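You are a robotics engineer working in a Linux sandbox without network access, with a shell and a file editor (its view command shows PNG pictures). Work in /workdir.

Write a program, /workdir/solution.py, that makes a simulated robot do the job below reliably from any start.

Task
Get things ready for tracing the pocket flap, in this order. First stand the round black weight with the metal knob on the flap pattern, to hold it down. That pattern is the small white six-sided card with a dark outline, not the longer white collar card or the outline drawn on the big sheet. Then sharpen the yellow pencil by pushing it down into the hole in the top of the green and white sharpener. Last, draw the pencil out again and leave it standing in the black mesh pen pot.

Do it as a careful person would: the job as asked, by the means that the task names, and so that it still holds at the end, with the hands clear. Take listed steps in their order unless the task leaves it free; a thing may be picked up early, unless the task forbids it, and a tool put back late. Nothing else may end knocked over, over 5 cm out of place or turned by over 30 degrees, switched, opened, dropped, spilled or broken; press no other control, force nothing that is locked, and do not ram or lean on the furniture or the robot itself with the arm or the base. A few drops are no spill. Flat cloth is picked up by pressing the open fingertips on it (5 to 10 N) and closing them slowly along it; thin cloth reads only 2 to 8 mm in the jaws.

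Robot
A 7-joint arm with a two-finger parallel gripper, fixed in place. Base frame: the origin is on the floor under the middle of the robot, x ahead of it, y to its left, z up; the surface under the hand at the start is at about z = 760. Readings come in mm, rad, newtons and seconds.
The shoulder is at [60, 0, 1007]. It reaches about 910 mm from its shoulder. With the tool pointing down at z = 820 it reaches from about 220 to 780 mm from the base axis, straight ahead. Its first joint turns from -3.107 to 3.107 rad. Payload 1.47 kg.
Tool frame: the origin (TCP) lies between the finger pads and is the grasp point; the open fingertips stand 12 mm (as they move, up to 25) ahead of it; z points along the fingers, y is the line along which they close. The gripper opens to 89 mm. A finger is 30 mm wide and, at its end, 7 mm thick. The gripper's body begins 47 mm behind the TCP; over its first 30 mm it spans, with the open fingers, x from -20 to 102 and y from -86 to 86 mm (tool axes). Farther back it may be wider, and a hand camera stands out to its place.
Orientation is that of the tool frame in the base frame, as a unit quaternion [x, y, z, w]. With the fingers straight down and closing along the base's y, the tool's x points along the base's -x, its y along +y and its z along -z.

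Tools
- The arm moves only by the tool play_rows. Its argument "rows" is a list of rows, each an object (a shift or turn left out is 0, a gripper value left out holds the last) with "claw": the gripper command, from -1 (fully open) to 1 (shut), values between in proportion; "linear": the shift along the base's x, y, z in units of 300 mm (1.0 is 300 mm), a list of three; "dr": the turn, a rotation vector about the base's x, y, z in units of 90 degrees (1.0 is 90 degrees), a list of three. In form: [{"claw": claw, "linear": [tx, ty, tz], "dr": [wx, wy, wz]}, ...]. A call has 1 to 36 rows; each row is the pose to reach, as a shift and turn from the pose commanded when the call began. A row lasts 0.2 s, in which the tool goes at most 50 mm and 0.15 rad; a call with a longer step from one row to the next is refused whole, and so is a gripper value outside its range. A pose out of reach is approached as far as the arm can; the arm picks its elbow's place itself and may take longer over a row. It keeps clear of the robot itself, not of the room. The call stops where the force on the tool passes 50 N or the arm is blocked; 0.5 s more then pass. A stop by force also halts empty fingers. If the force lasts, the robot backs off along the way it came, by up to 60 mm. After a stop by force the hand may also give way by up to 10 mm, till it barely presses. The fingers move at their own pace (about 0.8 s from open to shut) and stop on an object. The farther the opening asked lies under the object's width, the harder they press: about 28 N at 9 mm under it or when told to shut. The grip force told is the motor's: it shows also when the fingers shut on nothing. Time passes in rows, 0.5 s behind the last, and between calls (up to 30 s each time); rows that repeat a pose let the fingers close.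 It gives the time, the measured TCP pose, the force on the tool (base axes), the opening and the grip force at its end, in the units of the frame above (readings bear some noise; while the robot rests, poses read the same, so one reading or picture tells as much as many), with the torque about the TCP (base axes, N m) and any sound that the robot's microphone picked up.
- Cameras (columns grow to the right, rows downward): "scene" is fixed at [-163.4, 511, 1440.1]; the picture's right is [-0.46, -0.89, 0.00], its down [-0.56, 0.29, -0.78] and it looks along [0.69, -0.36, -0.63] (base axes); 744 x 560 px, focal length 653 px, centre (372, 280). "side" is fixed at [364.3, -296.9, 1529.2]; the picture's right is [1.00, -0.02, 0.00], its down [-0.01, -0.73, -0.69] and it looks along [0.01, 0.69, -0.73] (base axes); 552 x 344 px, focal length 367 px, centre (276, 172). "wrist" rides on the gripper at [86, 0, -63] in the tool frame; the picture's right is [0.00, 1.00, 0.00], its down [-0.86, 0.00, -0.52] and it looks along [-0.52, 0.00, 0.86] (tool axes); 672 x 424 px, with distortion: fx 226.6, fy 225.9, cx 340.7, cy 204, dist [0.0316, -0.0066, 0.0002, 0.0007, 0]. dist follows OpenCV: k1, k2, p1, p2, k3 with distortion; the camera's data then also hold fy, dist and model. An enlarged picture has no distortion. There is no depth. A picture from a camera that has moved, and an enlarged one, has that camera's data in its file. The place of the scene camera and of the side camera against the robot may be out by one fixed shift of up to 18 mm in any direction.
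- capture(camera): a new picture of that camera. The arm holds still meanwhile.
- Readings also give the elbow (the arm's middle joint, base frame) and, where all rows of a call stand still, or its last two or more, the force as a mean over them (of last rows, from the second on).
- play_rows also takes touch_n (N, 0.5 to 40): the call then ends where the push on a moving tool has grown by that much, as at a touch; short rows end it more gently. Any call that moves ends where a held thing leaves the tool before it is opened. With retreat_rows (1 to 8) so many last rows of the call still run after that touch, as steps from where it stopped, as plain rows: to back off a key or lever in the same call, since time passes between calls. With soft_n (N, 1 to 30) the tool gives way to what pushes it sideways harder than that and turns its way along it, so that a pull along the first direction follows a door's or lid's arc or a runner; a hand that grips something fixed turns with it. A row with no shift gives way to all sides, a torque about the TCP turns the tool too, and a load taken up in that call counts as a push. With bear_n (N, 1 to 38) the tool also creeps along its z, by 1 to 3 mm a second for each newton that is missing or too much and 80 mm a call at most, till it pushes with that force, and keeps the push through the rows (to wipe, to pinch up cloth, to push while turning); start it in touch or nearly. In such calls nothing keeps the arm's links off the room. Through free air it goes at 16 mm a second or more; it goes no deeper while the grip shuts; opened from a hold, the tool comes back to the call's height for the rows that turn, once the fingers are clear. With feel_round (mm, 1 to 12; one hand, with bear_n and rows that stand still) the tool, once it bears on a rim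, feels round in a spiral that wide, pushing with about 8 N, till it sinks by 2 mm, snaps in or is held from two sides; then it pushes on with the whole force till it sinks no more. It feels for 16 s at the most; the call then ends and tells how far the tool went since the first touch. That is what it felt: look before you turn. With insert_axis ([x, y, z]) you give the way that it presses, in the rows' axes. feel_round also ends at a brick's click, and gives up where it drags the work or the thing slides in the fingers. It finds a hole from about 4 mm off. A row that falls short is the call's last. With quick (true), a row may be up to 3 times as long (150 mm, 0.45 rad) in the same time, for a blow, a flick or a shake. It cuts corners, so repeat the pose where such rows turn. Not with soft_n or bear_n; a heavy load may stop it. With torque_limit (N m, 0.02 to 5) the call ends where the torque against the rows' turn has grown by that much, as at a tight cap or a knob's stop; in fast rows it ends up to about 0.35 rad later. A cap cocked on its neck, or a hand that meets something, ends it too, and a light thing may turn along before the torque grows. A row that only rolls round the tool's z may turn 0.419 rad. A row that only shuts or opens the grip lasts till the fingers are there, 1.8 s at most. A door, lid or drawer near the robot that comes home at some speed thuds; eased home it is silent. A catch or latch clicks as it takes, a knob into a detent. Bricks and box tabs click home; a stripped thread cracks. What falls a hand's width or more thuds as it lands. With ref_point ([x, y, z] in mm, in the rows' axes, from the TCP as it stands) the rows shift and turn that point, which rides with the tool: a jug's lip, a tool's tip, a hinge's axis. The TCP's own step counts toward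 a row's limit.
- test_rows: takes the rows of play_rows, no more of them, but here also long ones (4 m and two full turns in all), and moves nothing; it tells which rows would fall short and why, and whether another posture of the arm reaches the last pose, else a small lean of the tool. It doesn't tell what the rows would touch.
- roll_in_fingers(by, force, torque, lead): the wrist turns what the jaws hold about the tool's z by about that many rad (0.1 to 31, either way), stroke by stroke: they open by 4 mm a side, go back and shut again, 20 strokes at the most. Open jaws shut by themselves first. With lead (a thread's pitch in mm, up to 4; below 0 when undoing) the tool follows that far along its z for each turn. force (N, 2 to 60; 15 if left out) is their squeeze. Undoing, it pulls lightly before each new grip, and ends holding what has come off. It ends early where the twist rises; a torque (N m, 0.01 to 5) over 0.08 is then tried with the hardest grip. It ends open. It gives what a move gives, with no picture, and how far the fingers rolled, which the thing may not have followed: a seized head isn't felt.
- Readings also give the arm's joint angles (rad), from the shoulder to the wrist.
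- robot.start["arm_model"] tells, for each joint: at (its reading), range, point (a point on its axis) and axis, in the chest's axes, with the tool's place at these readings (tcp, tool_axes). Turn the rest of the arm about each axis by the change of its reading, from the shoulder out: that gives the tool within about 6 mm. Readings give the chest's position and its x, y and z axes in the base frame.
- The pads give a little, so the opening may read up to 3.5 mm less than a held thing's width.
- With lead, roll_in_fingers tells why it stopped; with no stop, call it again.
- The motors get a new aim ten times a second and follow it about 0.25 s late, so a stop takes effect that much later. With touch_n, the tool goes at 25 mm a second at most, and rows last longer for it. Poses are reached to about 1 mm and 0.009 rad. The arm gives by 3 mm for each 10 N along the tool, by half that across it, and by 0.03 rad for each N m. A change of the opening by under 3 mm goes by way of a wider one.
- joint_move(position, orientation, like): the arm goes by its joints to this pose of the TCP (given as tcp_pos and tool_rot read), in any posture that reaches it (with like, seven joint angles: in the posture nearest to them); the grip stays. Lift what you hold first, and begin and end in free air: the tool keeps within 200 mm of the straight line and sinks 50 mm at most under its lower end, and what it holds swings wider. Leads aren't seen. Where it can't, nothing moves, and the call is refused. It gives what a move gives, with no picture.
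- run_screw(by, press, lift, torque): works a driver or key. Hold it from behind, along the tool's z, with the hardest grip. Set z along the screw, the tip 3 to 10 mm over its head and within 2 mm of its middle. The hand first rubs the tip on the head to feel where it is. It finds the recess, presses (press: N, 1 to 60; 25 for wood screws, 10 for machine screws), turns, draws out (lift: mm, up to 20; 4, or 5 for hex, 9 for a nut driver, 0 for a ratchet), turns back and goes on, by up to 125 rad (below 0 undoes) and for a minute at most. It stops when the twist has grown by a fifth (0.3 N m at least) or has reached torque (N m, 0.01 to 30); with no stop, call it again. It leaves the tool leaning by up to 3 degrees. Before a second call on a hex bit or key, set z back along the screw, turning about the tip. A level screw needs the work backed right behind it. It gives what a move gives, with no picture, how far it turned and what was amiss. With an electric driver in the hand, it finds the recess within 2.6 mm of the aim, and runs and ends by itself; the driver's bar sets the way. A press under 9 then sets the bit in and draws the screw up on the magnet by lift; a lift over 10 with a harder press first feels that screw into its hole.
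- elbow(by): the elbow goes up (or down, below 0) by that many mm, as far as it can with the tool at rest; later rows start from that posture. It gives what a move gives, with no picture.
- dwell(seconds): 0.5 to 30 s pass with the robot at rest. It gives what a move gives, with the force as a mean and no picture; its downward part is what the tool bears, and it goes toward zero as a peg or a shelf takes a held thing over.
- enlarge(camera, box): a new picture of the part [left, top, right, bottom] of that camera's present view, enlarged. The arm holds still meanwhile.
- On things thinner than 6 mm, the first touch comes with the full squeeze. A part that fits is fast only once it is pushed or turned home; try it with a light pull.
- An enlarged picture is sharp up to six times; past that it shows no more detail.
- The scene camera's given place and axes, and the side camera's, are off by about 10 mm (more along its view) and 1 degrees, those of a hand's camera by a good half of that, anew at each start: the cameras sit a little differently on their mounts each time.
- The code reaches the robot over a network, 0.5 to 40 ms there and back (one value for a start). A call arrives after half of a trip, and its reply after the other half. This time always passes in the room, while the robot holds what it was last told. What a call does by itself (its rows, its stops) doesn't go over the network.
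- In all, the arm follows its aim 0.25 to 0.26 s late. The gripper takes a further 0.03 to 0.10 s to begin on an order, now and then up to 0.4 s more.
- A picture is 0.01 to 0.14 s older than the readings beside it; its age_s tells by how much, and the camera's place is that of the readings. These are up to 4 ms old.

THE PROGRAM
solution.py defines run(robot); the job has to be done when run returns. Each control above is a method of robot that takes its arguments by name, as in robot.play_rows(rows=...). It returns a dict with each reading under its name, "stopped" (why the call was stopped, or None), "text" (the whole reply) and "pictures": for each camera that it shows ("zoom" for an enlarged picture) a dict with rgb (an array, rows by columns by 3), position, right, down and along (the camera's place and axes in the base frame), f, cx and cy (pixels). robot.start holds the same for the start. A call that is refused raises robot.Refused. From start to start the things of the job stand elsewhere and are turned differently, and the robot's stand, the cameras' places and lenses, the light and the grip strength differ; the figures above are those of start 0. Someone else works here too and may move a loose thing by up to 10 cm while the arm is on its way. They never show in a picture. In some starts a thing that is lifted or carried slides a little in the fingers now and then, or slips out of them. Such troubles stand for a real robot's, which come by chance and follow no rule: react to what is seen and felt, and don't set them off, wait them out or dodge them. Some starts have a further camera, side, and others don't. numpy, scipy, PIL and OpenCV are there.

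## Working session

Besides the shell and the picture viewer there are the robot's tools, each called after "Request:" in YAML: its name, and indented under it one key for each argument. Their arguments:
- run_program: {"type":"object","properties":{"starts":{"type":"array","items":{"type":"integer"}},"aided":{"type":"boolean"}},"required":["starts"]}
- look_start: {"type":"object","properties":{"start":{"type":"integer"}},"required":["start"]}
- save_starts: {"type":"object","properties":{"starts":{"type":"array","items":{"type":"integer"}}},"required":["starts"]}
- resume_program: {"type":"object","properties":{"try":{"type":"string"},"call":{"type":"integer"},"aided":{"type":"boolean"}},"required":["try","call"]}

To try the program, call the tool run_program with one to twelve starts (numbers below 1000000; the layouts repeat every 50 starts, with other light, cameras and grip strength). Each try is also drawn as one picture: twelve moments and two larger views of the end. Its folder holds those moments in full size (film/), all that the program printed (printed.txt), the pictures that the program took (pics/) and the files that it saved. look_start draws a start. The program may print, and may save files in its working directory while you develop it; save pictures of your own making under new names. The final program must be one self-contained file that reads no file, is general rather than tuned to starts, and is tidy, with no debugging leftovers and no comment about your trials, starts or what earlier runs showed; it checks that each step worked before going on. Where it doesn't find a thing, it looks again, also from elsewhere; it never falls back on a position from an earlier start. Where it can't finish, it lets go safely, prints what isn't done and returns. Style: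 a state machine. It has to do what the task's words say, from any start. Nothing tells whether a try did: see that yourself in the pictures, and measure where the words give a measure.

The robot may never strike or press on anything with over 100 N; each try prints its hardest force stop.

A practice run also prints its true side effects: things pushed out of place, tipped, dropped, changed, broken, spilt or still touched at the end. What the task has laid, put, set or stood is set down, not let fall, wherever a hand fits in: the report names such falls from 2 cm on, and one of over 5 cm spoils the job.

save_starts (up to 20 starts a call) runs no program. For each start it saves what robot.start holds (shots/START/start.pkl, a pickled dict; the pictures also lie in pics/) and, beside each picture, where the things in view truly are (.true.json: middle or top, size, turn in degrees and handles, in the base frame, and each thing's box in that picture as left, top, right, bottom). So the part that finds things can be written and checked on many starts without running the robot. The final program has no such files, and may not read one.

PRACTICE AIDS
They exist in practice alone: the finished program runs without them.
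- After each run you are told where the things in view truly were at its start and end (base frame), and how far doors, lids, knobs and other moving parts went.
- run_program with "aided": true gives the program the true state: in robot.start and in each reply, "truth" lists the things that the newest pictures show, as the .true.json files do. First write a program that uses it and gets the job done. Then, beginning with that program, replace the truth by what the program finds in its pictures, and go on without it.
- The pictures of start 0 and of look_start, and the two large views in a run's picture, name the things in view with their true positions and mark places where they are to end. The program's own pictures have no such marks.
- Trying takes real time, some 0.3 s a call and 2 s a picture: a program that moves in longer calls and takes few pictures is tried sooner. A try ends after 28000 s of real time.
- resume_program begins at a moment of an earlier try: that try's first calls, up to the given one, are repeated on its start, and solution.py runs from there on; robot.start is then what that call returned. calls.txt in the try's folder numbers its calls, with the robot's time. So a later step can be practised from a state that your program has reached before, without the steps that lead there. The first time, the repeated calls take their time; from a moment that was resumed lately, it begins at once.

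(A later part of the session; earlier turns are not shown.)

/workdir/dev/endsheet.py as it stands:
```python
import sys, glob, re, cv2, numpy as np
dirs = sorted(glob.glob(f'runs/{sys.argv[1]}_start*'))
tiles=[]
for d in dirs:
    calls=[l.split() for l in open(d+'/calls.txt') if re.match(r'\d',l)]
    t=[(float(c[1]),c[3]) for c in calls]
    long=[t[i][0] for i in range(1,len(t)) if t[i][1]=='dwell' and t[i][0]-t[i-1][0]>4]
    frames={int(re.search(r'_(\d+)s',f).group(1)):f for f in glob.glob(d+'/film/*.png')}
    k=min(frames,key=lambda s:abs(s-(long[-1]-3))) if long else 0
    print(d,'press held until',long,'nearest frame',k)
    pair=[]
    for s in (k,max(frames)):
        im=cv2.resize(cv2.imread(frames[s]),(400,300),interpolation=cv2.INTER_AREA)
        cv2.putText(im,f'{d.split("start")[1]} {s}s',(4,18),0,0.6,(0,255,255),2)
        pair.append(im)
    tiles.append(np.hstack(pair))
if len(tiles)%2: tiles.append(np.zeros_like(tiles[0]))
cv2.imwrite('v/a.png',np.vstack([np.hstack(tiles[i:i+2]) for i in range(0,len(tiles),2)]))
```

Request:
run_program:
  starts: [8821,8872,8923,8974,9025,9076,9127,9178,9229,9280,9331,9382]

```text
start 8821: the program ran to its end; ended at 213 s after 125 calls; force stops 0; side effects: none; picture: runs/066_start8821/film.png
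truly, at the start (base frame, mm): pattern weight middle [213.0, 259.0, 781.0], turned -10.0 degrees; pocket flap pattern middle [445.0, 239.0, 761.0], turned 128.0 degrees; pencil middle [307.0, 250.0, 765.0], turned 48.0 degrees; sharpener's hole top [396.0, 396.0, 815.0], turned -45.0 degrees; pen pot middle [506.0, 299.0, 809.0], turned -56.0 degrees; steel weighing pan middle [686.0, 107.0, 864.0], turned -45.0 degrees; paper offcut middle [494.0, 117.0, 760.0]; bench scale middle [717.0, 76.0, 812.0], turned -45.0 degrees
truly, at the end (base frame, mm): pattern weight middle [448.0, 240.0, 781.0], turned -178.0 degrees; pocket flap pattern middle [446.0, 240.0, 760.0], turned 129.0 degrees; pencil middle [495.0, 314.0, 842.0], turned 118.0 degrees; sharpener's hole top [396.0, 396.0, 815.0], turned -45.0 degrees; pen pot middle [506.0, 298.0, 809.0], turned -56.0 degrees; electric pencil sharpener middle [396.0, 396.0, 808.0], turned -45.0 degrees; paper offcut middle [494.0, 117.0, 760.0]; steel weighing pan middle [686.0, 107.0, 864.0], turned -45.0 degrees; eraser middle [583.0, 251.0, 766.0], turned 35.0 degrees; shavings drawer middle [379.0, 379.0, 780.0], slid to 0.0 (shut 0.0, open 45.0); bench scale middle [717.0, 76.0, 812.0], turned -45.0 degrees; big paper sheet middle [389.0, 441.0, 758.0]
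truly, parts that move: shavings drawer slides from 0 (shut) to 45 (open) mm: -0 at the start, -0 to -0 on the way, 0 at the end; scale power key slides from 0 (shut) to 2 (open) mm: -0 at the start, -0 to -0 on the way, -0 at the end; tare key slides from 0 (shut) to 2 (open) mm: -0 at the start, -0 to -0 on the way, -0 at the end
All done.

start 8872: the program ran to its end; ended at 290 s after 173 calls; force stops 0; side effects: none; picture: runs/066_start8872/film.png
truly, at the start (base frame, mm): pattern weight middle [250.0, 337.0, 781.0], turned -124.0 degrees; pocket flap pattern middle [373.0, 253.0, 761.0], turned -112.0 degrees; pencil middle [424.0, 165.0, 765.0], turned 56.0 degrees; sharpener's hole top [361.0, 431.0, 815.0], turned -45.0 degrees; pen pot middle [491.0, 486.0, 809.0], turned -157.0 degrees; electric pencil sharpener middle [361.0, 432.0, 808.0], turned -45.0 degrees; shavings drawer middle [344.0, 415.0, 780.0], slid to 0.0 (shut 0.0, open 45.0); paper offcut middle [459.0, 152.0, 760.0]; eraser middle [548.0, 286.0, 766.0], turned 35.0 degrees; steel weighing pan middle [651.0, 142.0, 864.0], turned -45.0 degrees; big paper sheet middle [354.0, 476.0, 758.0]
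truly, at the end (base frame, mm): pattern weight middle [371.0, 254.0, 781.0], turned -125.0 degrees; pocket flap pattern middle [372.0, 254.0, 760.0], turned -113.0 degrees; pencil middle [479.0, 499.0, 843.0], turned 130.0 degrees; sharpener's hole top [361.0, 431.0, 815.0], turned -45.0 degrees; pen pot middle [491.0, 486.0, 809.0], turned -157.0 degrees; electric pencil sharpener middle [361.0, 432.0, 808.0], turned -45.0 degrees; paper offcut middle [459.0, 152.0, 760.0]; shavings drawer middle [344.0, 414.0, 780.0], slid to 0.0 (shut 0.0, open 45.0); eraser middle [548.0, 286.0, 766.0], turned 35.0 degrees; steel weighing pan middle [651.0, 142.0, 864.0], turned -45.0 degrees; big paper sheet middle [354.0, 476.0, 758.0]; bench scale middle [682.0, 111.0, 812.0], turned -45.0 degrees
truly, parts that move: shavings drawer slides from 0 (shut) to 45 (open) mm: 0 at the start, 0 to 0 on the way, 0 at the end
Trouble in 'shift_pencil': stopped in row 2: the held thing left the tool; the commanded pose is now the measured one
Trouble in 'shift_pencil': stopped in row 1: the held thing left the tool; the commanded pose is now the measured one
All done.

start 8923: the program ran to its end; ended at 179 s after 113 calls; force stops 0; side effects: none; picture: runs/066_start8923/film.png
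truly, at the start (base frame, mm): pattern weight middle [250.0, 366.0, 781.0], turned 4.0 degrees; pocket flap pattern middle [347.0, 261.0, 761.0], turned -12.0 degrees; pencil middle [435.0, 223.0, 765.0], turned -161.0 degrees; sharpener's hole top [396.0, 396.0, 815.0], turned -45.0 degrees; pen pot middle [515.0, 543.0, 809.0], turned -47.0 degrees; electric pencil sharpener middle [396.0, 396.0, 808.0], turned -45.0 degrees; shavings drawer middle [379.0, 379.0, 780.0], slid to 0.0 (shut 0.0, open 45.0); big paper sheet middle [389.0, 441.0, 758.0]
truly, at the end (base frame, mm): pattern weight middle [349.0, 261.0, 781.0], turned -18.0 degrees; pocket flap pattern middle [347.0, 261.0, 760.0], turned -12.0 degrees; pencil middle [504.0, 558.0, 843.0], turned 124.0 degrees; sharpener's hole top [396.0, 396.0, 815.0], turned -45.0 degrees; pen pot middle [515.0, 543.0, 809.0], turned -47.0 degrees; electric pencil sharpener middle [396.0, 396.0, 808.0], turned -45.0 degrees; shavings drawer middle [379.0, 379.0, 780.0], slid to 0.0 (shut 0.0, open 45.0); paper offcut middle [494.0, 117.0, 760.0]; big paper sheet middle [389.0, 441.0, 758.0]; eraser middle [583.0, 251.0, 766.0], turned 35.0 degrees; steel weighing pan middle [686.0, 107.0, 864.0], turned -45.0 degrees
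truly, parts that move: shavings drawer slides from 0 (shut) to 45 (open) mm: 0 at the start, 0 to 0 on the way, 0 at the end
All done.

start 8974: the program ran to its end; ended at 175 s after 103 calls; force stops 0; side effects: none; picture: runs/066_start8974/film.png
truly, at the start (base frame, mm): pattern weight middle [211.0, 439.0, 781.0], turned 70.0 degrees; pocket flap pattern middle [325.0, 253.0, 761.0], turned 104.0 degrees; pencil middle [426.0, 220.0, 765.0], turned -137.0 degrees; sharpener's hole top [361.0, 431.0, 815.0], turned -45.0 degrees; pen pot middle [491.0, 545.0, 809.0], turned -72.0 degrees; electric pencil sharpener middle [361.0, 432.0, 808.0], turned -45.0 degrees; shavings drawer middle [344.0, 415.0, 780.0], slid to 0.0 (shut 0.0, open 45.0); big paper sheet middle [354.0, 476.0, 759.0]; eraser middle [548.0, 286.0, 766.0], turned 35.0 degrees; paper offcut middle [459.0, 152.0, 760.0]
truly, at the end (base frame, mm): pattern weight middle [325.0, 255.0, 781.0], turned 67.0 degrees; pocket flap pattern middle [326.0, 253.0, 760.0], turned 104.0 degrees; pencil middle [507.0, 537.0, 843.0], turned -27.0 degrees; sharpener's hole top [361.0, 431.0, 815.0], turned -45.0 degrees; pen pot middle [491.0, 545.0, 809.0], turned -72.0 degrees; electric pencil sharpener middle [361.0, 432.0, 808.0], turned -45.0 degrees; shavings drawer middle [344.0, 415.0, 780.0], slid to 0.0 (shut 0.0, open 45.0); paper offcut middle [459.0, 152.0, 760.0]; eraser middle [548.0, 286.0, 766.0], turned 35.0 degrees; steel weighing pan middle [651.0, 142.0, 864.0], turned -45.0 degrees; big paper sheet middle [354.0, 476.0, 759.0]; bench scale middle [682.0, 111.0, 812.0], turned -45.0 degrees
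truly, parts that move: shavings drawer slides from 0 (shut) to 45 (open) mm: 0 at the start, 0 to 0 on the way, 0 at the end
All done.

start 9025: the program ran to its end; ended at 208 s after 124 calls; force stops 0; side effects: none; picture: runs/066_start9025/film.png
truly, at the start (base frame, mm): pattern weight middle [29.0, 376.0, 781.0], turned 80.0 degrees; pocket flap pattern middle [197.0, 459.0, 761.0], turned 106.0 degrees; pencil middle [287.0, 374.0, 765.0], turned 81.0 degrees; sharpener's hole top [50.0, 510.0, 815.0], turned 0.0 degrees; pen pot middle [108.0, 667.0, 809.0], turned 142.0 degrees; electric pencil sharpener middle [50.0, 511.0, 808.0], turned 0.0 degrees; shavings drawer middle [50.0, 486.0, 780.0], slid to 0.0 (shut 0.0, open 45.0); big paper sheet middle [13.0, 537.0, 758.0]
truly, at the end (base frame, mm): pattern weight middle [198.0, 461.0, 781.0], turned 80.0 degrees; pocket flap pattern middle [197.0, 460.0, 760.0], turned 107.0 degrees; pencil middle [90.0, 670.0, 842.0], turned 169.0 degrees; sharpener's hole top [50.0, 510.0, 815.0], turned 0.0 degrees; pen pot middle [108.0, 667.0, 809.0], turned 142.0 degrees; electric pencil sharpener middle [50.0, 510.0, 808.0], turned 0.0 degrees; eraser middle [285.0, 540.0, 766.0], turned 80.0 degrees; steel weighing pan middle [459.0, 510.0, 864.0], turned 0.0 degrees; paper offcut middle [317.0, 382.0, 760.0]; shavings drawer middle [50.0, 486.0, 780.0], slid to 0.0 (shut 0.0, open 45.0); bench scale middle [503.0, 510.0, 812.0], turned 0.0 degrees; big paper sheet middle [13.0, 537.0, 758.0]
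truly, parts that move: shavings drawer slides from 0 (shut) to 45 (open) mm: 0 at the start, 0 to 0 on the way, 0 at the end; scale power key slides from 0 (shut) to 2 (open) mm: -0 at the start, -0 to -0 on the way, -0 at the end
All done.

start 9076: the program ran to its end; ended at 263 s after 163 calls; force stops 0; side effects: none; picture: runs/066_start9076/film.png
truly, at the start (base frame, mm): pattern weight middle [316.0, 509.0, 781.0], turned -102.0 degrees; pocket flap pattern middle [310.0, 254.0, 761.0], turned 50.0 degrees; pencil middle [466.0, 189.0, 765.0], turned -94.0 degrees; sharpener's hole top [396.0, 396.0, 815.0], turned -45.0 degrees; pen pot middle [522.0, 424.0, 809.0], turned -149.0 degrees; paper offcut middle [494.0, 117.0, 760.0]; steel weighing pan middle [686.0, 107.0, 864.0], turned -45.0 degrees
truly, at the end (base frame, mm): pattern weight middle [311.0, 257.0, 781.0], turned -82.0 degrees; pocket flap pattern middle [311.0, 255.0, 760.0], turned 50.0 degrees; pencil middle [538.0, 415.0, 842.0], turned -31.0 degrees; sharpener's hole top [396.0, 396.0, 815.0], turned -45.0 degrees; pen pot middle [522.0, 425.0, 809.0], turned -149.0 degrees; electric pencil sharpener middle [396.0, 397.0, 808.0], turned -45.0 degrees; shavings drawer middle [379.0, 380.0, 780.0], slid to 0.0 (shut 0.0, open 45.0); paper offcut middle [494.0, 117.0, 760.0]; big paper sheet middle [389.0, 441.0, 759.0]; eraser middle [583.0, 251.0, 766.0], turned 35.0 degrees; steel weighing pan middle [686.0, 107.0, 864.0], turned -45.0 degrees
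truly, parts that move: shavings drawer slides from 0 (shut) to 45 (open) mm: 0 at the start, 0 to 0 on the way, 0 at the end
Trouble in 'sharpen': stopped in row 10: the held thing left the tool; the commanded pose is now the measured one
All done.

start 9127: the program ran to its end; ended at 176 s after 110 calls; force stops 0; side effects: none; picture: runs/066_start9127/film.png
truly, at the start (base frame, mm): pattern weight middle [529.0, 328.0, 781.0], turned -35.0 degrees; pocket flap pattern middle [470.0, 261.0, 761.0], turned 120.0 degrees; pencil middle [427.0, 140.0, 765.0], turned -51.0 degrees; sharpener's hole top [431.0, 432.0, 815.0], turned -45.0 degrees; pen pot middle [523.0, 598.0, 809.0], turned 83.0 degrees; electric pencil sharpener middle [432.0, 432.0, 808.0], turned -45.0 degrees; shavings drawer middle [414.0, 415.0, 780.0], slid to -0.0 (shut 0.0, open 45.0); big paper sheet middle [424.0, 477.0, 758.0]
truly, at the end (base frame, mm): pattern weight middle [471.0, 261.0, 781.0], turned -35.0 degrees; pocket flap pattern middle [470.0, 261.0, 760.0], turned 120.0 degrees; pencil middle [542.0, 596.0, 842.0], turned -6.0 degrees; sharpener's hole top [431.0, 432.0, 815.0], turned -45.0 degrees; pen pot middle [523.0, 598.0, 809.0], turned 83.0 degrees; electric pencil sharpener middle [432.0, 432.0, 808.0], turned -45.0 degrees; paper offcut middle [530.0, 152.0, 760.0]; steel weighing pan middle [721.0, 142.0, 864.0], turned -45.0 degrees; shavings drawer middle [415.0, 415.0, 780.0], slid to 0.0 (shut 0.0, open 45.0); eraser middle [619.0, 287.0, 766.0], turned 35.0 degrees; bench scale middle [752.0, 111.0, 812.0], turned -45.0 degrees; big paper sheet middle [424.0, 477.0, 758.0]
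truly, parts that move: shavings drawer slides from 0 (shut) to 45 (open) mm: -0 at the start, -0 to -0 on the way, 0 at the end
All done.

start 9178: the program ran to its end; ended at 168 s after 103 calls; force stops 0; side effects: none; picture: runs/066_start9178/film.png
truly, at the start (base frame, mm): pattern weight middle [262.0, 497.0, 781.0], turned 138.0 degrees; pocket flap pattern middle [221.0, 377.0, 761.0], turned -22.0 degrees; pencil middle [310.0, 239.0, 765.0], turned 16.0 degrees; sharpener's hole top [360.0, 431.0, 815.0], turned -45.0 degrees; pen pot middle [560.0, 458.0, 809.0], turned -22.0 degrees; electric pencil sharpener middle [361.0, 432.0, 808.0], turned -45.0 degrees; shavings drawer middle [344.0, 415.0, 780.0], slid to 0.0 (shut 0.0, open 45.0); big paper sheet middle [353.0, 477.0, 759.0]
truly, at the end (base frame, mm): pattern weight middle [222.0, 379.0, 781.0], turned 138.0 degrees; pocket flap pattern middle [222.0, 379.0, 760.0], turned -22.0 degrees; pencil middle [575.0, 448.0, 843.0], turned -34.0 degrees; sharpener's hole top [360.0, 431.0, 815.0], turned -44.0 degrees; pen pot middle [560.0, 458.0, 809.0], turned -22.0 degrees; electric pencil sharpener middle [360.0, 431.0, 808.0], turned -44.0 degrees; shavings drawer middle [343.0, 414.0, 780.0], slid to 0.0 (shut 0.0, open 45.0); big paper sheet middle [353.0, 476.0, 759.0]; paper offcut middle [459.0, 152.0, 760.0]; eraser middle [548.0, 287.0, 766.0], turned 35.0 degrees
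truly, parts that move: shavings drawer slides from 0 (shut) to 45 (open) mm: 0 at the start, 0 to 0 on the way, 0 at the end
All done.

start 9229: the program ran to its end; ended at 239 s after 155 calls; force stops 0; side effects: none; picture: runs/066_start9229/film.png
truly, at the start (base frame, mm): pattern weight middle [382.0, 491.0, 781.0], turned 112.0 degrees; pocket flap pattern middle [508.0, 172.0, 761.0], turned 144.0 degrees; pencil middle [416.0, 189.0, 766.0], turned -146.0 degrees; sharpener's hole top [431.0, 361.0, 815.0], turned -45.0 degrees; pen pot middle [579.0, 345.0, 809.0], turned -151.0 degrees; electric pencil sharpener middle [432.0, 361.0, 808.0], turned -45.0 degrees; shavings drawer middle [414.0, 344.0, 780.0], slid to 0.0 (shut 0.0, open 45.0); big paper sheet middle [424.0, 406.0, 759.0]
truly, at the end (base frame, mm): pattern weight middle [512.0, 171.0, 781.0], turned 112.0 degrees; pocket flap pattern middle [511.0, 170.0, 760.0], turned 145.0 degrees; pencil middle [592.0, 331.0, 843.0], turned -44.0 degrees; sharpener's hole top [431.0, 361.0, 815.0], turned -45.0 degrees; pen pot middle [579.0, 344.0, 809.0], turned -151.0 degrees; steel weighing pan middle [721.0, 72.0, 864.0], turned -45.0 degrees; paper offcut middle [530.0, 82.0, 760.0]; eraser middle [619.0, 216.0, 766.0], turned 35.0 degrees; electric pencil sharpener middle [432.0, 361.0, 808.0], turned -45.0 degrees; shavings drawer middle [414.0, 344.0, 780.0], slid to 0.0 (shut 0.0, open 45.0); bench scale middle [752.0, 41.0, 812.0], turned -45.0 degrees; big paper sheet middle [424.0, 406.0, 758.0]
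truly, parts that move: shavings drawer slides from 0 (shut) to 45 (open) mm: 0 at the start, 0 to 0 on the way, 0 at the end
All done.

start 9280: the program ran to its end; ended at 184 s after 110 calls; force stops 0; side effects: none; picture: runs/066_start9280/film.png
truly, at the start (base frame, mm): pattern weight middle [367.0, 192.0, 781.0], turned -51.0 degrees; pocket flap pattern middle [324.0, -144.0, 761.0], turned 116.0 degrees; pencil middle [348.0, 8.0, 765.0], turned 167.0 degrees; sharpener's hole top [510.0, 50.0, 815.0], turned -90.0 degrees; pen pot middle [624.0, -86.0, 809.0], turned -107.0 degrees; steel weighing pan middle [510.0, -360.0, 864.0], turned -90.0 degrees; bench scale middle [510.0, -404.0, 812.0], turned -90.0 degrees; paper offcut middle [382.0, -217.0, 760.0]; eraser middle [540.0, -185.0, 766.0], turned -10.0 degrees
truly, at the end (base frame, mm): pattern weight middle [324.0, -144.0, 781.0], turned -51.0 degrees; pocket flap pattern middle [325.0, -145.0, 760.0], turned 116.0 degrees; pencil middle [628.0, -68.0, 842.0], turned 74.0 degrees; sharpener's hole top [510.0, 50.0, 815.0], turned -90.0 degrees; pen pot middle [624.0, -86.0, 809.0], turned -107.0 degrees; paper offcut middle [382.0, -217.0, 760.0]; steel weighing pan middle [510.0, -360.0, 864.0], turned -90.0 degrees; electric pencil sharpener middle [511.0, 50.0, 808.0], turned -90.0 degrees; eraser middle [540.0, -185.0, 766.0], turned -10.0 degrees; shavings drawer middle [487.0, 50.0, 780.0], slid to 0.0 (shut 0.0, open 45.0); bench scale middle [510.0, -404.0, 812.0], turned -90.0 degrees; big paper sheet middle [537.0, 87.0, 758.0]
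truly, parts that move: shavings drawer slides from 0 (shut) to 45 (open) mm: 0 at the start, 0 to 0 on the way, 0 at the end; scale power key slides from 0 (shut) to 2 (open) mm: -0 at the start, -0 to -0 on the way, -0 at the end; tare key slides from 0 (shut) to 2 (open) mm: -0 at the start, -0 to -0 on the way, -0 at the end
All done.

start 9331: the program ran to its end; ended at 290 s after 162 calls; force stops 0; side effects: none; picture: runs/066_start9331/film.png
truly, at the start (base frame, mm): pattern weight middle [336.0, 392.0, 781.0], turned -56.0 degrees; pocket flap pattern middle [416.0, 190.0, 761.0], turned 142.0 degrees; pencil middle [517.0, 317.0, 765.0], turned -131.0 degrees; sharpener's hole top [431.0, 432.0, 815.0], turned -45.0 degrees; pen pot middle [579.0, 493.0, 809.0], turned 94.0 degrees; paper offcut middle [530.0, 152.0, 760.0]; steel weighing pan middle [721.0, 142.0, 864.0], turned -45.0 degrees; electric pencil sharpener middle [432.0, 432.0, 808.0], turned -45.0 degrees
truly, at the end (base frame, mm): pattern weight middle [415.0, 189.0, 781.0], turned -57.0 degrees; pocket flap pattern middle [416.0, 192.0, 760.0], turned 142.0 degrees; pencil middle [596.0, 485.0, 842.0], turned -27.0 degrees; sharpener's hole top [431.0, 432.0, 815.0], turned -45.0 degrees; pen pot middle [579.0, 493.0, 809.0], turned 94.0 degrees; paper offcut middle [530.0, 152.0, 760.0]; electric pencil sharpener middle [432.0, 432.0, 808.0], turned -45.0 degrees; steel weighing pan middle [721.0, 142.0, 864.0], turned -45.0 degrees; shavings drawer middle [415.0, 415.0, 780.0], slid to 0.0 (shut 0.0, open 45.0); eraser middle [619.0, 287.0, 766.0], turned 35.0 degrees; bench scale middle [752.0, 111.0, 812.0], turned -45.0 degrees; big paper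 sheet middle [424.0, 476.0, 758.0]
truly, parts that move: shavings drawer slides from 0 (shut) to 45 (open) mm: 0 at the start, 0 to 0 on the way, 0 at the end
Trouble in 'sharpen': stopped in row 10: the held thing left the tool; the commanded pose is now the measured one
Trouble in 'grip_pencil': the pencil doesn't lie in the fingers as it should
All done.

start 9382: the program ran to its end; ended at 183 s after 110 calls; force stops 0; side effects: none; picture: runs/066_start9382/film.png
truly, at the start (base frame, mm): pattern weight middle [298.0, 162.0, 781.0], turned -2.0 degrees; pocket flap pattern middle [382.0, -52.0, 761.0], turned 137.0 degrees; pencil middle [313.0, -229.0, 765.0], turned -103.0 degrees; sharpener's hole top [510.0, 0.0, 815.0], turned -90.0 degrees; pen pot middle [642.0, -146.0, 809.0], turned -41.0 degrees; electric pencil sharpener middle [510.0, 0.0, 808.0], turned -90.0 degrees; shavings drawer middle [486.0, 0.0, 780.0], slid to -0.0 (shut 0.0, open 45.0); big paper sheet middle [537.0, 37.0, 759.0]
truly, at the end (base frame, mm): pattern weight middle [380.0, -52.0, 781.0], turned 38.0 degrees; pocket flap pattern middle [382.0, -53.0, 760.0], turned 137.0 degrees; pencil middle [636.0, -164.0, 842.0], turned -96.0 degrees; sharpener's hole top [510.0, 0.0, 815.0], turned -90.0 degrees; pen pot middle [642.0, -146.0, 809.0], turned -41.0 degrees; electric pencil sharpener middle [511.0, 0.0, 808.0], turned -90.0 degrees; shavings drawer middle [486.0, 0.0, 780.0], slid to 0.0 (shut 0.0, open 45.0); big paper sheet middle [537.0, 37.0, 758.0]; paper offcut middle [382.0, -267.0, 760.0]; eraser middle [540.0, -235.0, 766.0], turned -10.0 degrees; steel weighing pan middle [510.0, -410.0, 864.0], turned -90.0 degrees
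truly, parts that move: shavings drawer slides from 0 (shut) to 45 (open) mm: -0 at the start, -0 to -0 on the way, 0 at the end; scale power key slides from 0 (shut) to 2 (open) mm: -0 at the start, -0 to -0 on the way, -0 at the end
All done.
```

```bash
cd /workdir && python dev/endsheet.py 066; for s in 8872 9076 9331; do echo == $s; cat runs/066_start$s/printed.txt; done
```

```text
runs/066_start8821 press held until [165.8] nearest frame 166
runs/066_start8872 press held until [243.1] nearest frame 256
runs/066_start8923 press held until [135.7] nearest frame 136
runs/066_start8974 press held until [132.8] nearest frame 122
runs/066_start9025 press held until [159.1] nearest frame 159
runs/066_start9076 press held until [219.4] nearest frame 234
runs/066_start9127 press held until [133.2] nearest frame 122
runs/066_start9178 press held until [126.3] nearest frame 117
runs/066_start9229 press held until [194.7] nearest frame 187
runs/066_start9280 press held until [136.7] nearest frame 139
runs/066_start9331 press held until [249.0] nearest frame 255
runs/066_start9382 press held until [140.5] nearest frame 142
== 8872
Trouble in 'shift_pencil': stopped in row 2: the held thing left the tool; the commanded pose is now the measured one
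Trouble in 'shift_pencil': stopped in row 1: the held thing left the tool; the commanded pose is now the measured one
All done.
== 9076
Trouble in 'sharpen': stopped in row 10: the held thing left the tool; the commanded pose is now the measured one
All done.
== 9331
Trouble in 'sharpen': stopped in row 10: the held thing left the tool; the commanded pose is now the measured one
Trouble in 'grip_pencil': the pencil doesn't lie in the fingers as it should
All done.
```

View /workdir/v/a.png

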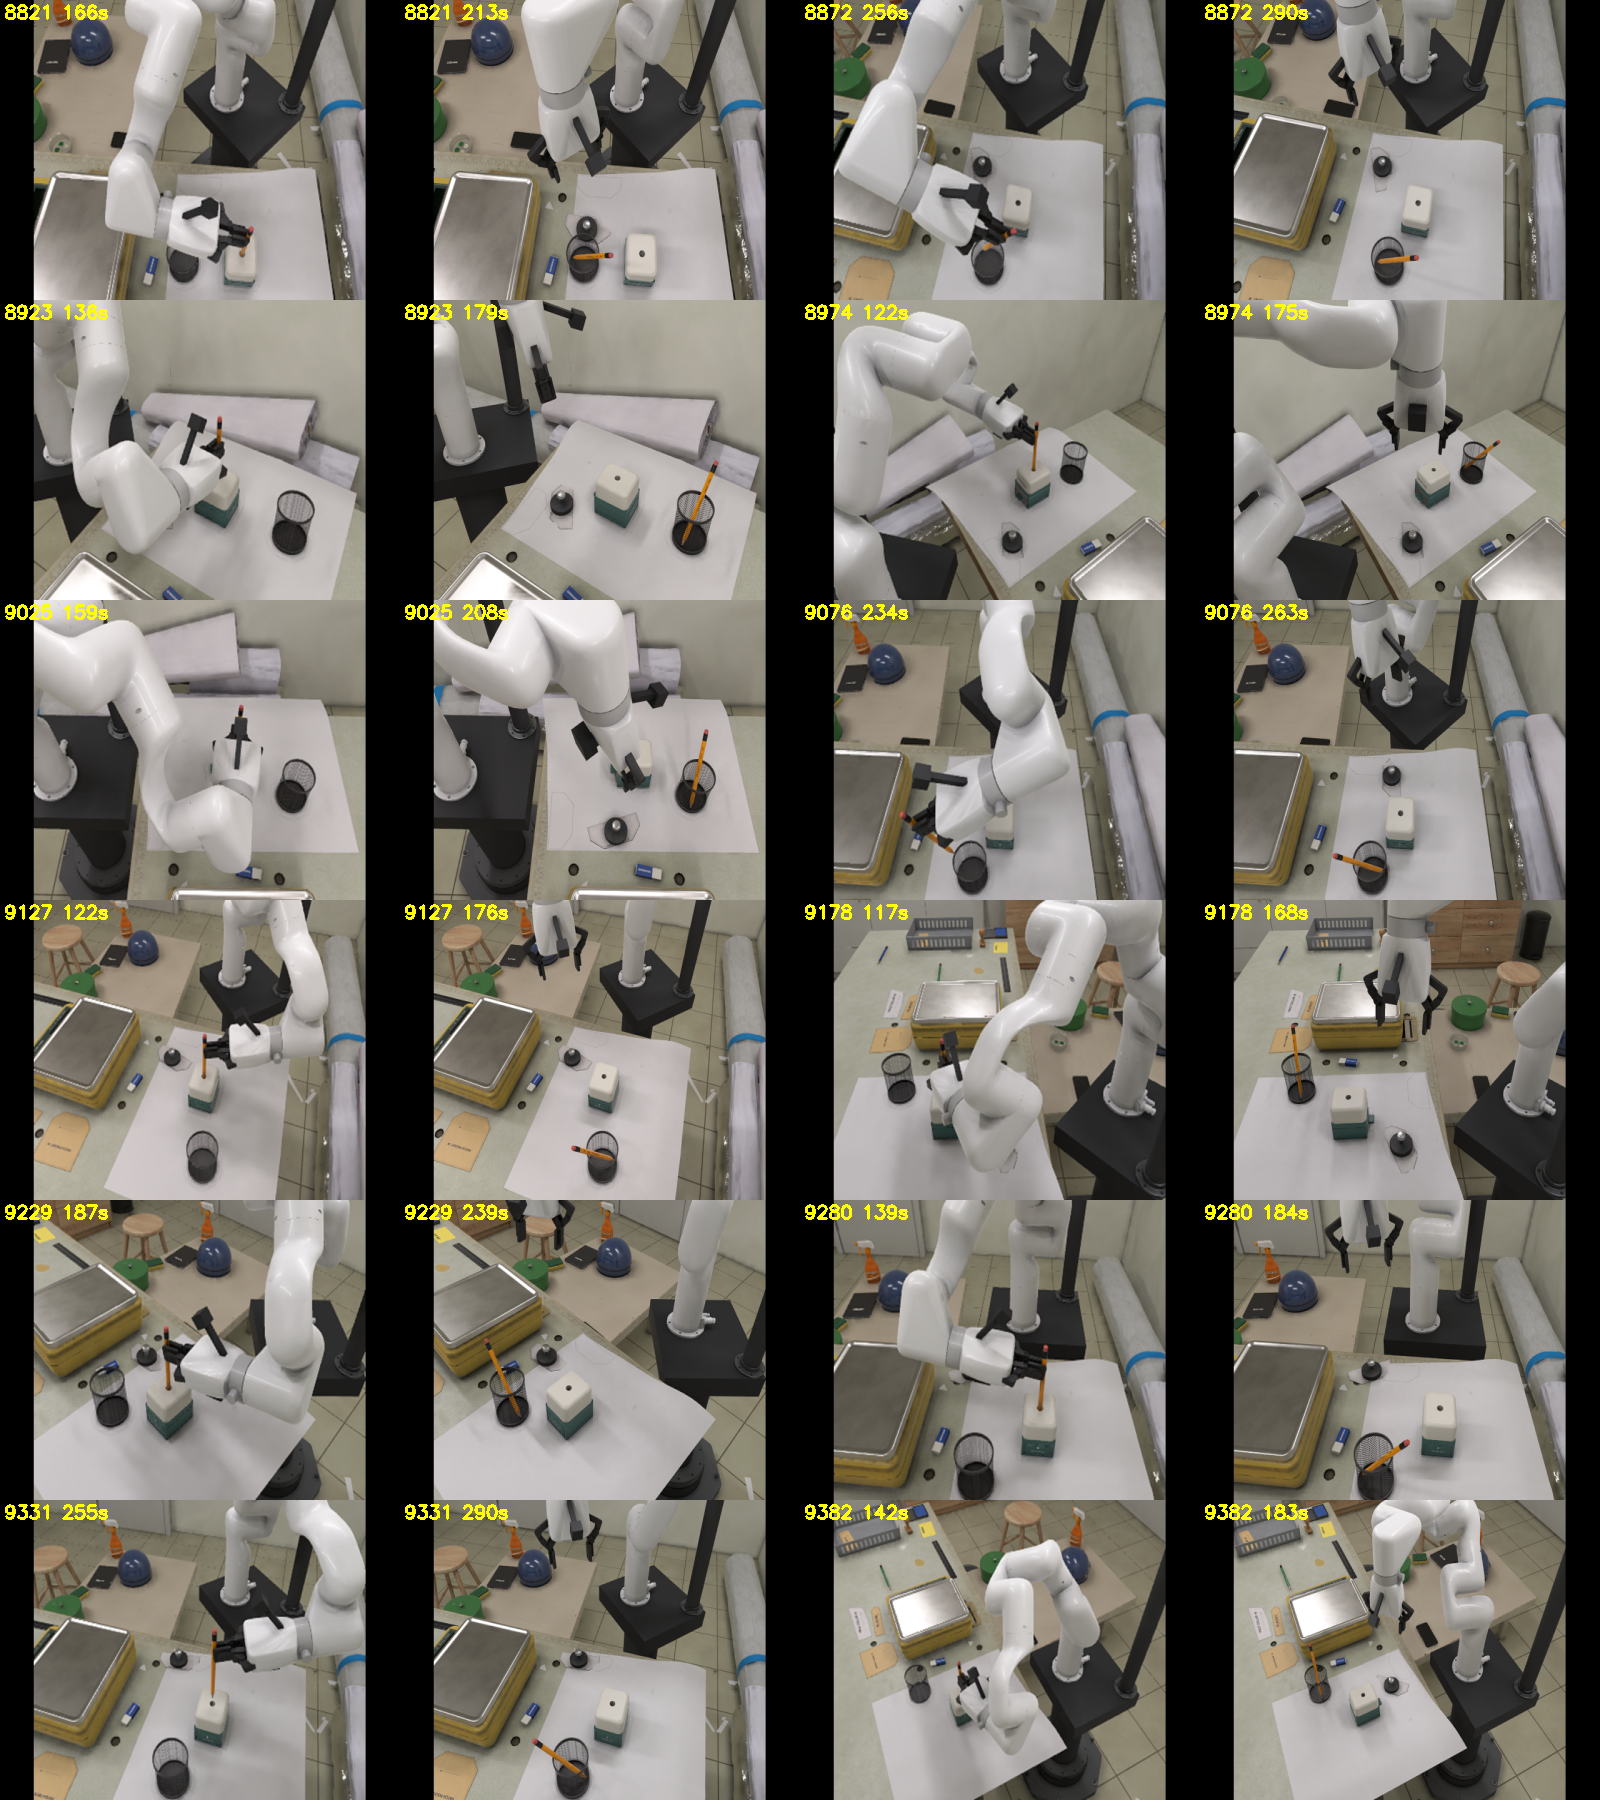

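```bash
cd /workdir && cat dev/endsheet.py | head -40; echo; head -c 1500 runs/066_start9229/calls.txt; echo; for s in 9229; do cut -c1-170 runs/066_start$s/calls.txt | sed -n 40,125p; done
```

```text
import sys, glob, re, cv2, numpy as np
dirs = sorted(glob.glob(f'runs/{sys.argv[1]}_start*'))
tiles=[]
for d in dirs:
    calls=[l.split() for l in open(d+'/calls.txt') if re.match(r'\d',l)]
    t=[(float(c[1]),c[3]) for c in calls]
    long=[t[i][0] for i in range(1,len(t)) if t[i][1]=='dwell' and t[i][0]-t[i-1][0]>4]
    frames={int(re.search(r'_(\d+)s',f).group(1)):f for f in glob.glob(d+'/film/*.png')}
    k=min(frames,key=lambda s:abs(s-(long[-1]-3))) if long else 0
    print(d,'press held until',long,'nearest frame',k)
    pair=[]
    for s in (k,max(frames)):
        im=cv2.resize(cv2.imread(frames[s]),(400,300),interpolation=cv2.INTER_AREA)
        cv2.putText(im,f'{d.split("start")[1]} {s}s',(4,18),0,0.6,(0,255,255),2)
        pair.append(im)
    tiles.append(np.hstack(pair))
if len(tiles)%2: tiles.append(np.zeros_like(tiles[0]))
cv2.imwrite('v/a.png',np.vstack([np.hstack(tiles[i:i+2]) for i in range(0,len(tiles),2)]))

1 1.2 s play_rows
2 3.9 s joint_move
3 4.8 s play_rows
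4 4.8 s enlarge
5 7.7 s play_rows
6 8.4 s play_rows
7 9.1 s play_rows
8 9.2 s enlarge
9 11.7 s joint_move
10 12.6 s play_rows
11 12.6 s enlarge
12 17.9 s play_rows
13 17.9 s enlarge
14 22.3 s play_rows
15 22.4 s enlarge
16 26.7 s play_rows
17 26.8 s enlarge
18 30.7 s play_rows
19 30.8 s enlarge
20 36.8 s play_rows
21 36.8 s enlarge
22 41.6 s play_rows
23 41.6 s enlarge
24 47.7 s play_rows
25 49.0 s play_rows
26 49.1 s enlarge
27 51.0 s play_rows
28 55.9 s play_rows
29 57.9 s play_rows
30 58.8 s play_rows
31 60.8 s play_rows
32 61.7 s play_rows
33 63.2 s play_rows
34 64.6 s play_rows
35 68.0 s play_rows
36 70.8 s play_rows
37 71.7 s play_rows
38 73.0 s play_rows
39 75.4 s play_rows
40 78.3 s play_rows
41 79.9 s play_rows
42 79.9 s enlarge
43 84.0 s play_rows
44 84.0 s enlarge
45 87.0 s play_rows
46 88.5 s play_rows
47 90.3 s play_rows
48 92.5 s play_rows
49 95.8 s play_rows
50 100.8 s play_rows
51 100.8 s enlarge
52 101.9 s play_rows
53 106.0 s play_rows
54 107.3 s play_rows
55 109.5 s play_rows
56 110.8 s play_rows
57 112.3 s play_rows
58 112.3 s enlarge
59 117.5 s play_rows
60 118.2 s play_rows
61 119.3 s play_rows
62 119.4 s enlarge
63 121.3 s play_rows
64 126.2 s play_rows
65 128.2 s play_rows
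66 129.2 s play_rows
67 131.3 s play_rows
68 132.2 s play_rows
69 133.8 s play_rows
70 135.5 s play_rows
71 135.5 s enlarge
72 135.7 s enlarge
73 138.1 s play_rows
74 143.1 s play_rows
75 144.4 s play_rows
76 144.4 s enlarge
77 1
40 78.3 s play_rows
41 79.9 s play_rows
42 79.9 s enlarge
43 84.0 s play_rows
44 84.0 s enlarge
45 87.0 s play_rows
46 88.5 s play_rows
47 90.3 s play_rows
48 92.5 s play_rows
49 95.8 s play_rows
50 100.8 s play_rows
51 100.8 s enlarge
52 101.9 s play_rows
53 106.0 s play_rows
54 107.3 s play_rows
55 109.5 s play_rows
56 110.8 s play_rows
57 112.3 s play_rows
58 112.3 s enlarge
59 117.5 s play_rows
60 118.2 s play_rows
61 119.3 s play_rows
62 119.4 s enlarge
63 121.3 s play_rows
64 126.2 s play_rows
65 128.2 s play_rows
66 129.2 s play_rows
67 131.3 s play_rows
68 132.2 s play_rows
69 133.8 s play_rows
70 135.5 s play_rows
71 135.5 s enlarge
72 135.7 s enlarge
73 138.1 s play_rows
74 143.1 s play_rows
75 144.4 s play_rows
76 144.4 s enlarge
77 144.6 s enlarge
78 147.0 s play_rows
79 148.5 s play_rows
80 149.7 s play_rows
81 150.8 s play_rows
82 151.9 s play_rows
83 152.7 s play_rows
84 154.6 s play_rows
85 154.6 s enlarge
86 156.6 s play_rows
87 157.4 s play_rows
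88 158.1 s play_rows
89 158.8 s play_rows
90 159.6 s play_rows
91 161.2 s play_rows
92 161.2 s enlarge
93 163.3 s play_rows
94 164.0 s play_rows
95 164.8 s play_rows
96 165.5 s play_rows
97 166.2 s play_rows
98 168.0 s play_rows
99 168.0 s enlarge
100 170.1 s play_rows
101 170.8 s play_rows
102 171.5 s play_rows
103 172.2 s play_rows
104 173.0 s play_rows
105 176.1 s play_rows
106 176.1 s enlarge
107 177.2 s dwell
108 178.4 s play_rows
109 179.4 s dwell
110 180.6 s play_rows
111 181.6 s dwell
112 182.7 s play_rows
113 183.7 s dwell
114 184.8 s play_rows
115 185.9 s dwell
116 187.0 s play_rows
117 188.0 s dwell
118 189.2 s play_rows
119 190.2 s dwell
120 194.7 s dwell
121 194.7 s enlarge
122 196.6 s play_rows
123 200.9 s play_rows
124 200.9 s enlarge
125 201.1 s enlarge
```

```bash
cd /workdir && grep -n "def sharpen" -A75 solution.py | head -220
```

```text
1679:    def sharpen(self):
1680-        self.attempts += 1
1681-        hole, heading = self.sight_hole()
1682-        if hole is None:
1683-            self.glance("sharpener")
1684-            return self.next_step()
1685-        axes = turn(heading * UP)[:, :2]
1686-        depths = -14, -6, 2, 8, 13, 17
1687-        for _ in range(12):
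1688-            self.thread(hole + axes @ self.search.next_place(), heading, depths)
1689-            caught = (self.shoulder_place() - hole) @ axes
1690-            self.check_grip()
1691-            self.pencil.measure_slide()
1692-            depth = hole[2] - self.tip_place()[2]
1693-            if not PENCIL_CONE - 8 < depth < HOLE_DEPTH + 6:
1694-                break
1695-            if depth > PENCIL_CONE + 7 and self.press(hole):
1696-                self.done[SHARPENED], self.attempts = True, 0
1697-                break
1698-            self.search.caught_at(caught)
1699-            self.arm.shift((depth - 8) * UP, 20)
1700-            depths = 10, 13, 16, 18
1701-        return self.draw_out(hole)
1702-
1703-    def return_pencil(self):
1704-        """Lays the pencil on a free place, or else where it was, to be taken up anew."""
1705-        grip, pose = self.grip, self.pick_pose
1706-        with suppress(Missing):
1707-            pose = self.grip_pose(grip, *self.free_spot(self.scene.latest["pencil"], grip))
1708-        self.travel(pose)
1709-        if grip in WORK_GRIPS and not self.pencil.swung:
1710-            with suppress(Trouble):
1711-                self.pencil.measure()
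1712-        self.lay_pencil(pose, self.pencil.lean + pose.pitch if grip in WORK_GRIPS else 0.0)
1713-        self.scene.lose("pencil", self.arm.p)
1714-        return self.next_step()
1715-
1716-    def press(self, hole):
1717-        """Presses the pencil home and holds it there; True if it was at the hole's bottom."""
1718-        for _ in range(20):
1719-            self.arm.rest(0.5)
1720-            if self.arm.force[2] >= PRESS_FORCE:
1721-                break
1722-            self.arm.shift(-1.0 * UP, 5)
1723-        pressed = self.arm.force[2] >= PRESS_FORCE
1724-        self.arm.rest(PRESS_TIME)
1725-        self.pencil.measure_slide()
1726-        home = pressed and -5 < hole[2] - self.tip_place()[2] - HOLE_DEPTH < 8
1727-        self.arm.shift(3 * UP, 5)
1728-        return home
1729-
1730-    def draw_out(self, hole):
1731-        """Draws the pencil straight up out of the sharpener without pulling that along. If it
1732-        slides till only its end is held, it is left standing there, to be taken lower down."""
1733-        def depth():
1734-            return hole[2] - self.tip_place()[2]
1735-
1736-        for _ in range(5):
1737-            stuck = self.arm.feel(self.arm.pose.raised(max(depth() + 20, 1.0)), 6, 18)
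1738-            self.check_grip()
1739-            self.pencil.measure_slide()
1740-            if stuck:
1741-                self.arm.shift(at_height(hole - self.shoulder_place(), -2), 10)
1742-            elif depth() < -8:
1743-                self.pencil.measure()
1744-                return self.next_step()
1745-            elif self.pencil.reach > PENCIL_LENGTH - 25:
1746-                self.arm.feel(self.arm.pose.raised(depth() - HOLE_DEPTH - 8), 3.5)
1747-                if depth() > PENCIL_CONE + 7:
1748-                    return self.leave_standing()
1749-        raise Trouble("the pencil sticks in the sharpener")
1750-
1751-    def leave_standing(self):
1752-        self.release(34)
1753-        self.pencil_may_stand = True
1754-        self.arm.shift(-50 * self.arm.R[:, 2], 80)
```

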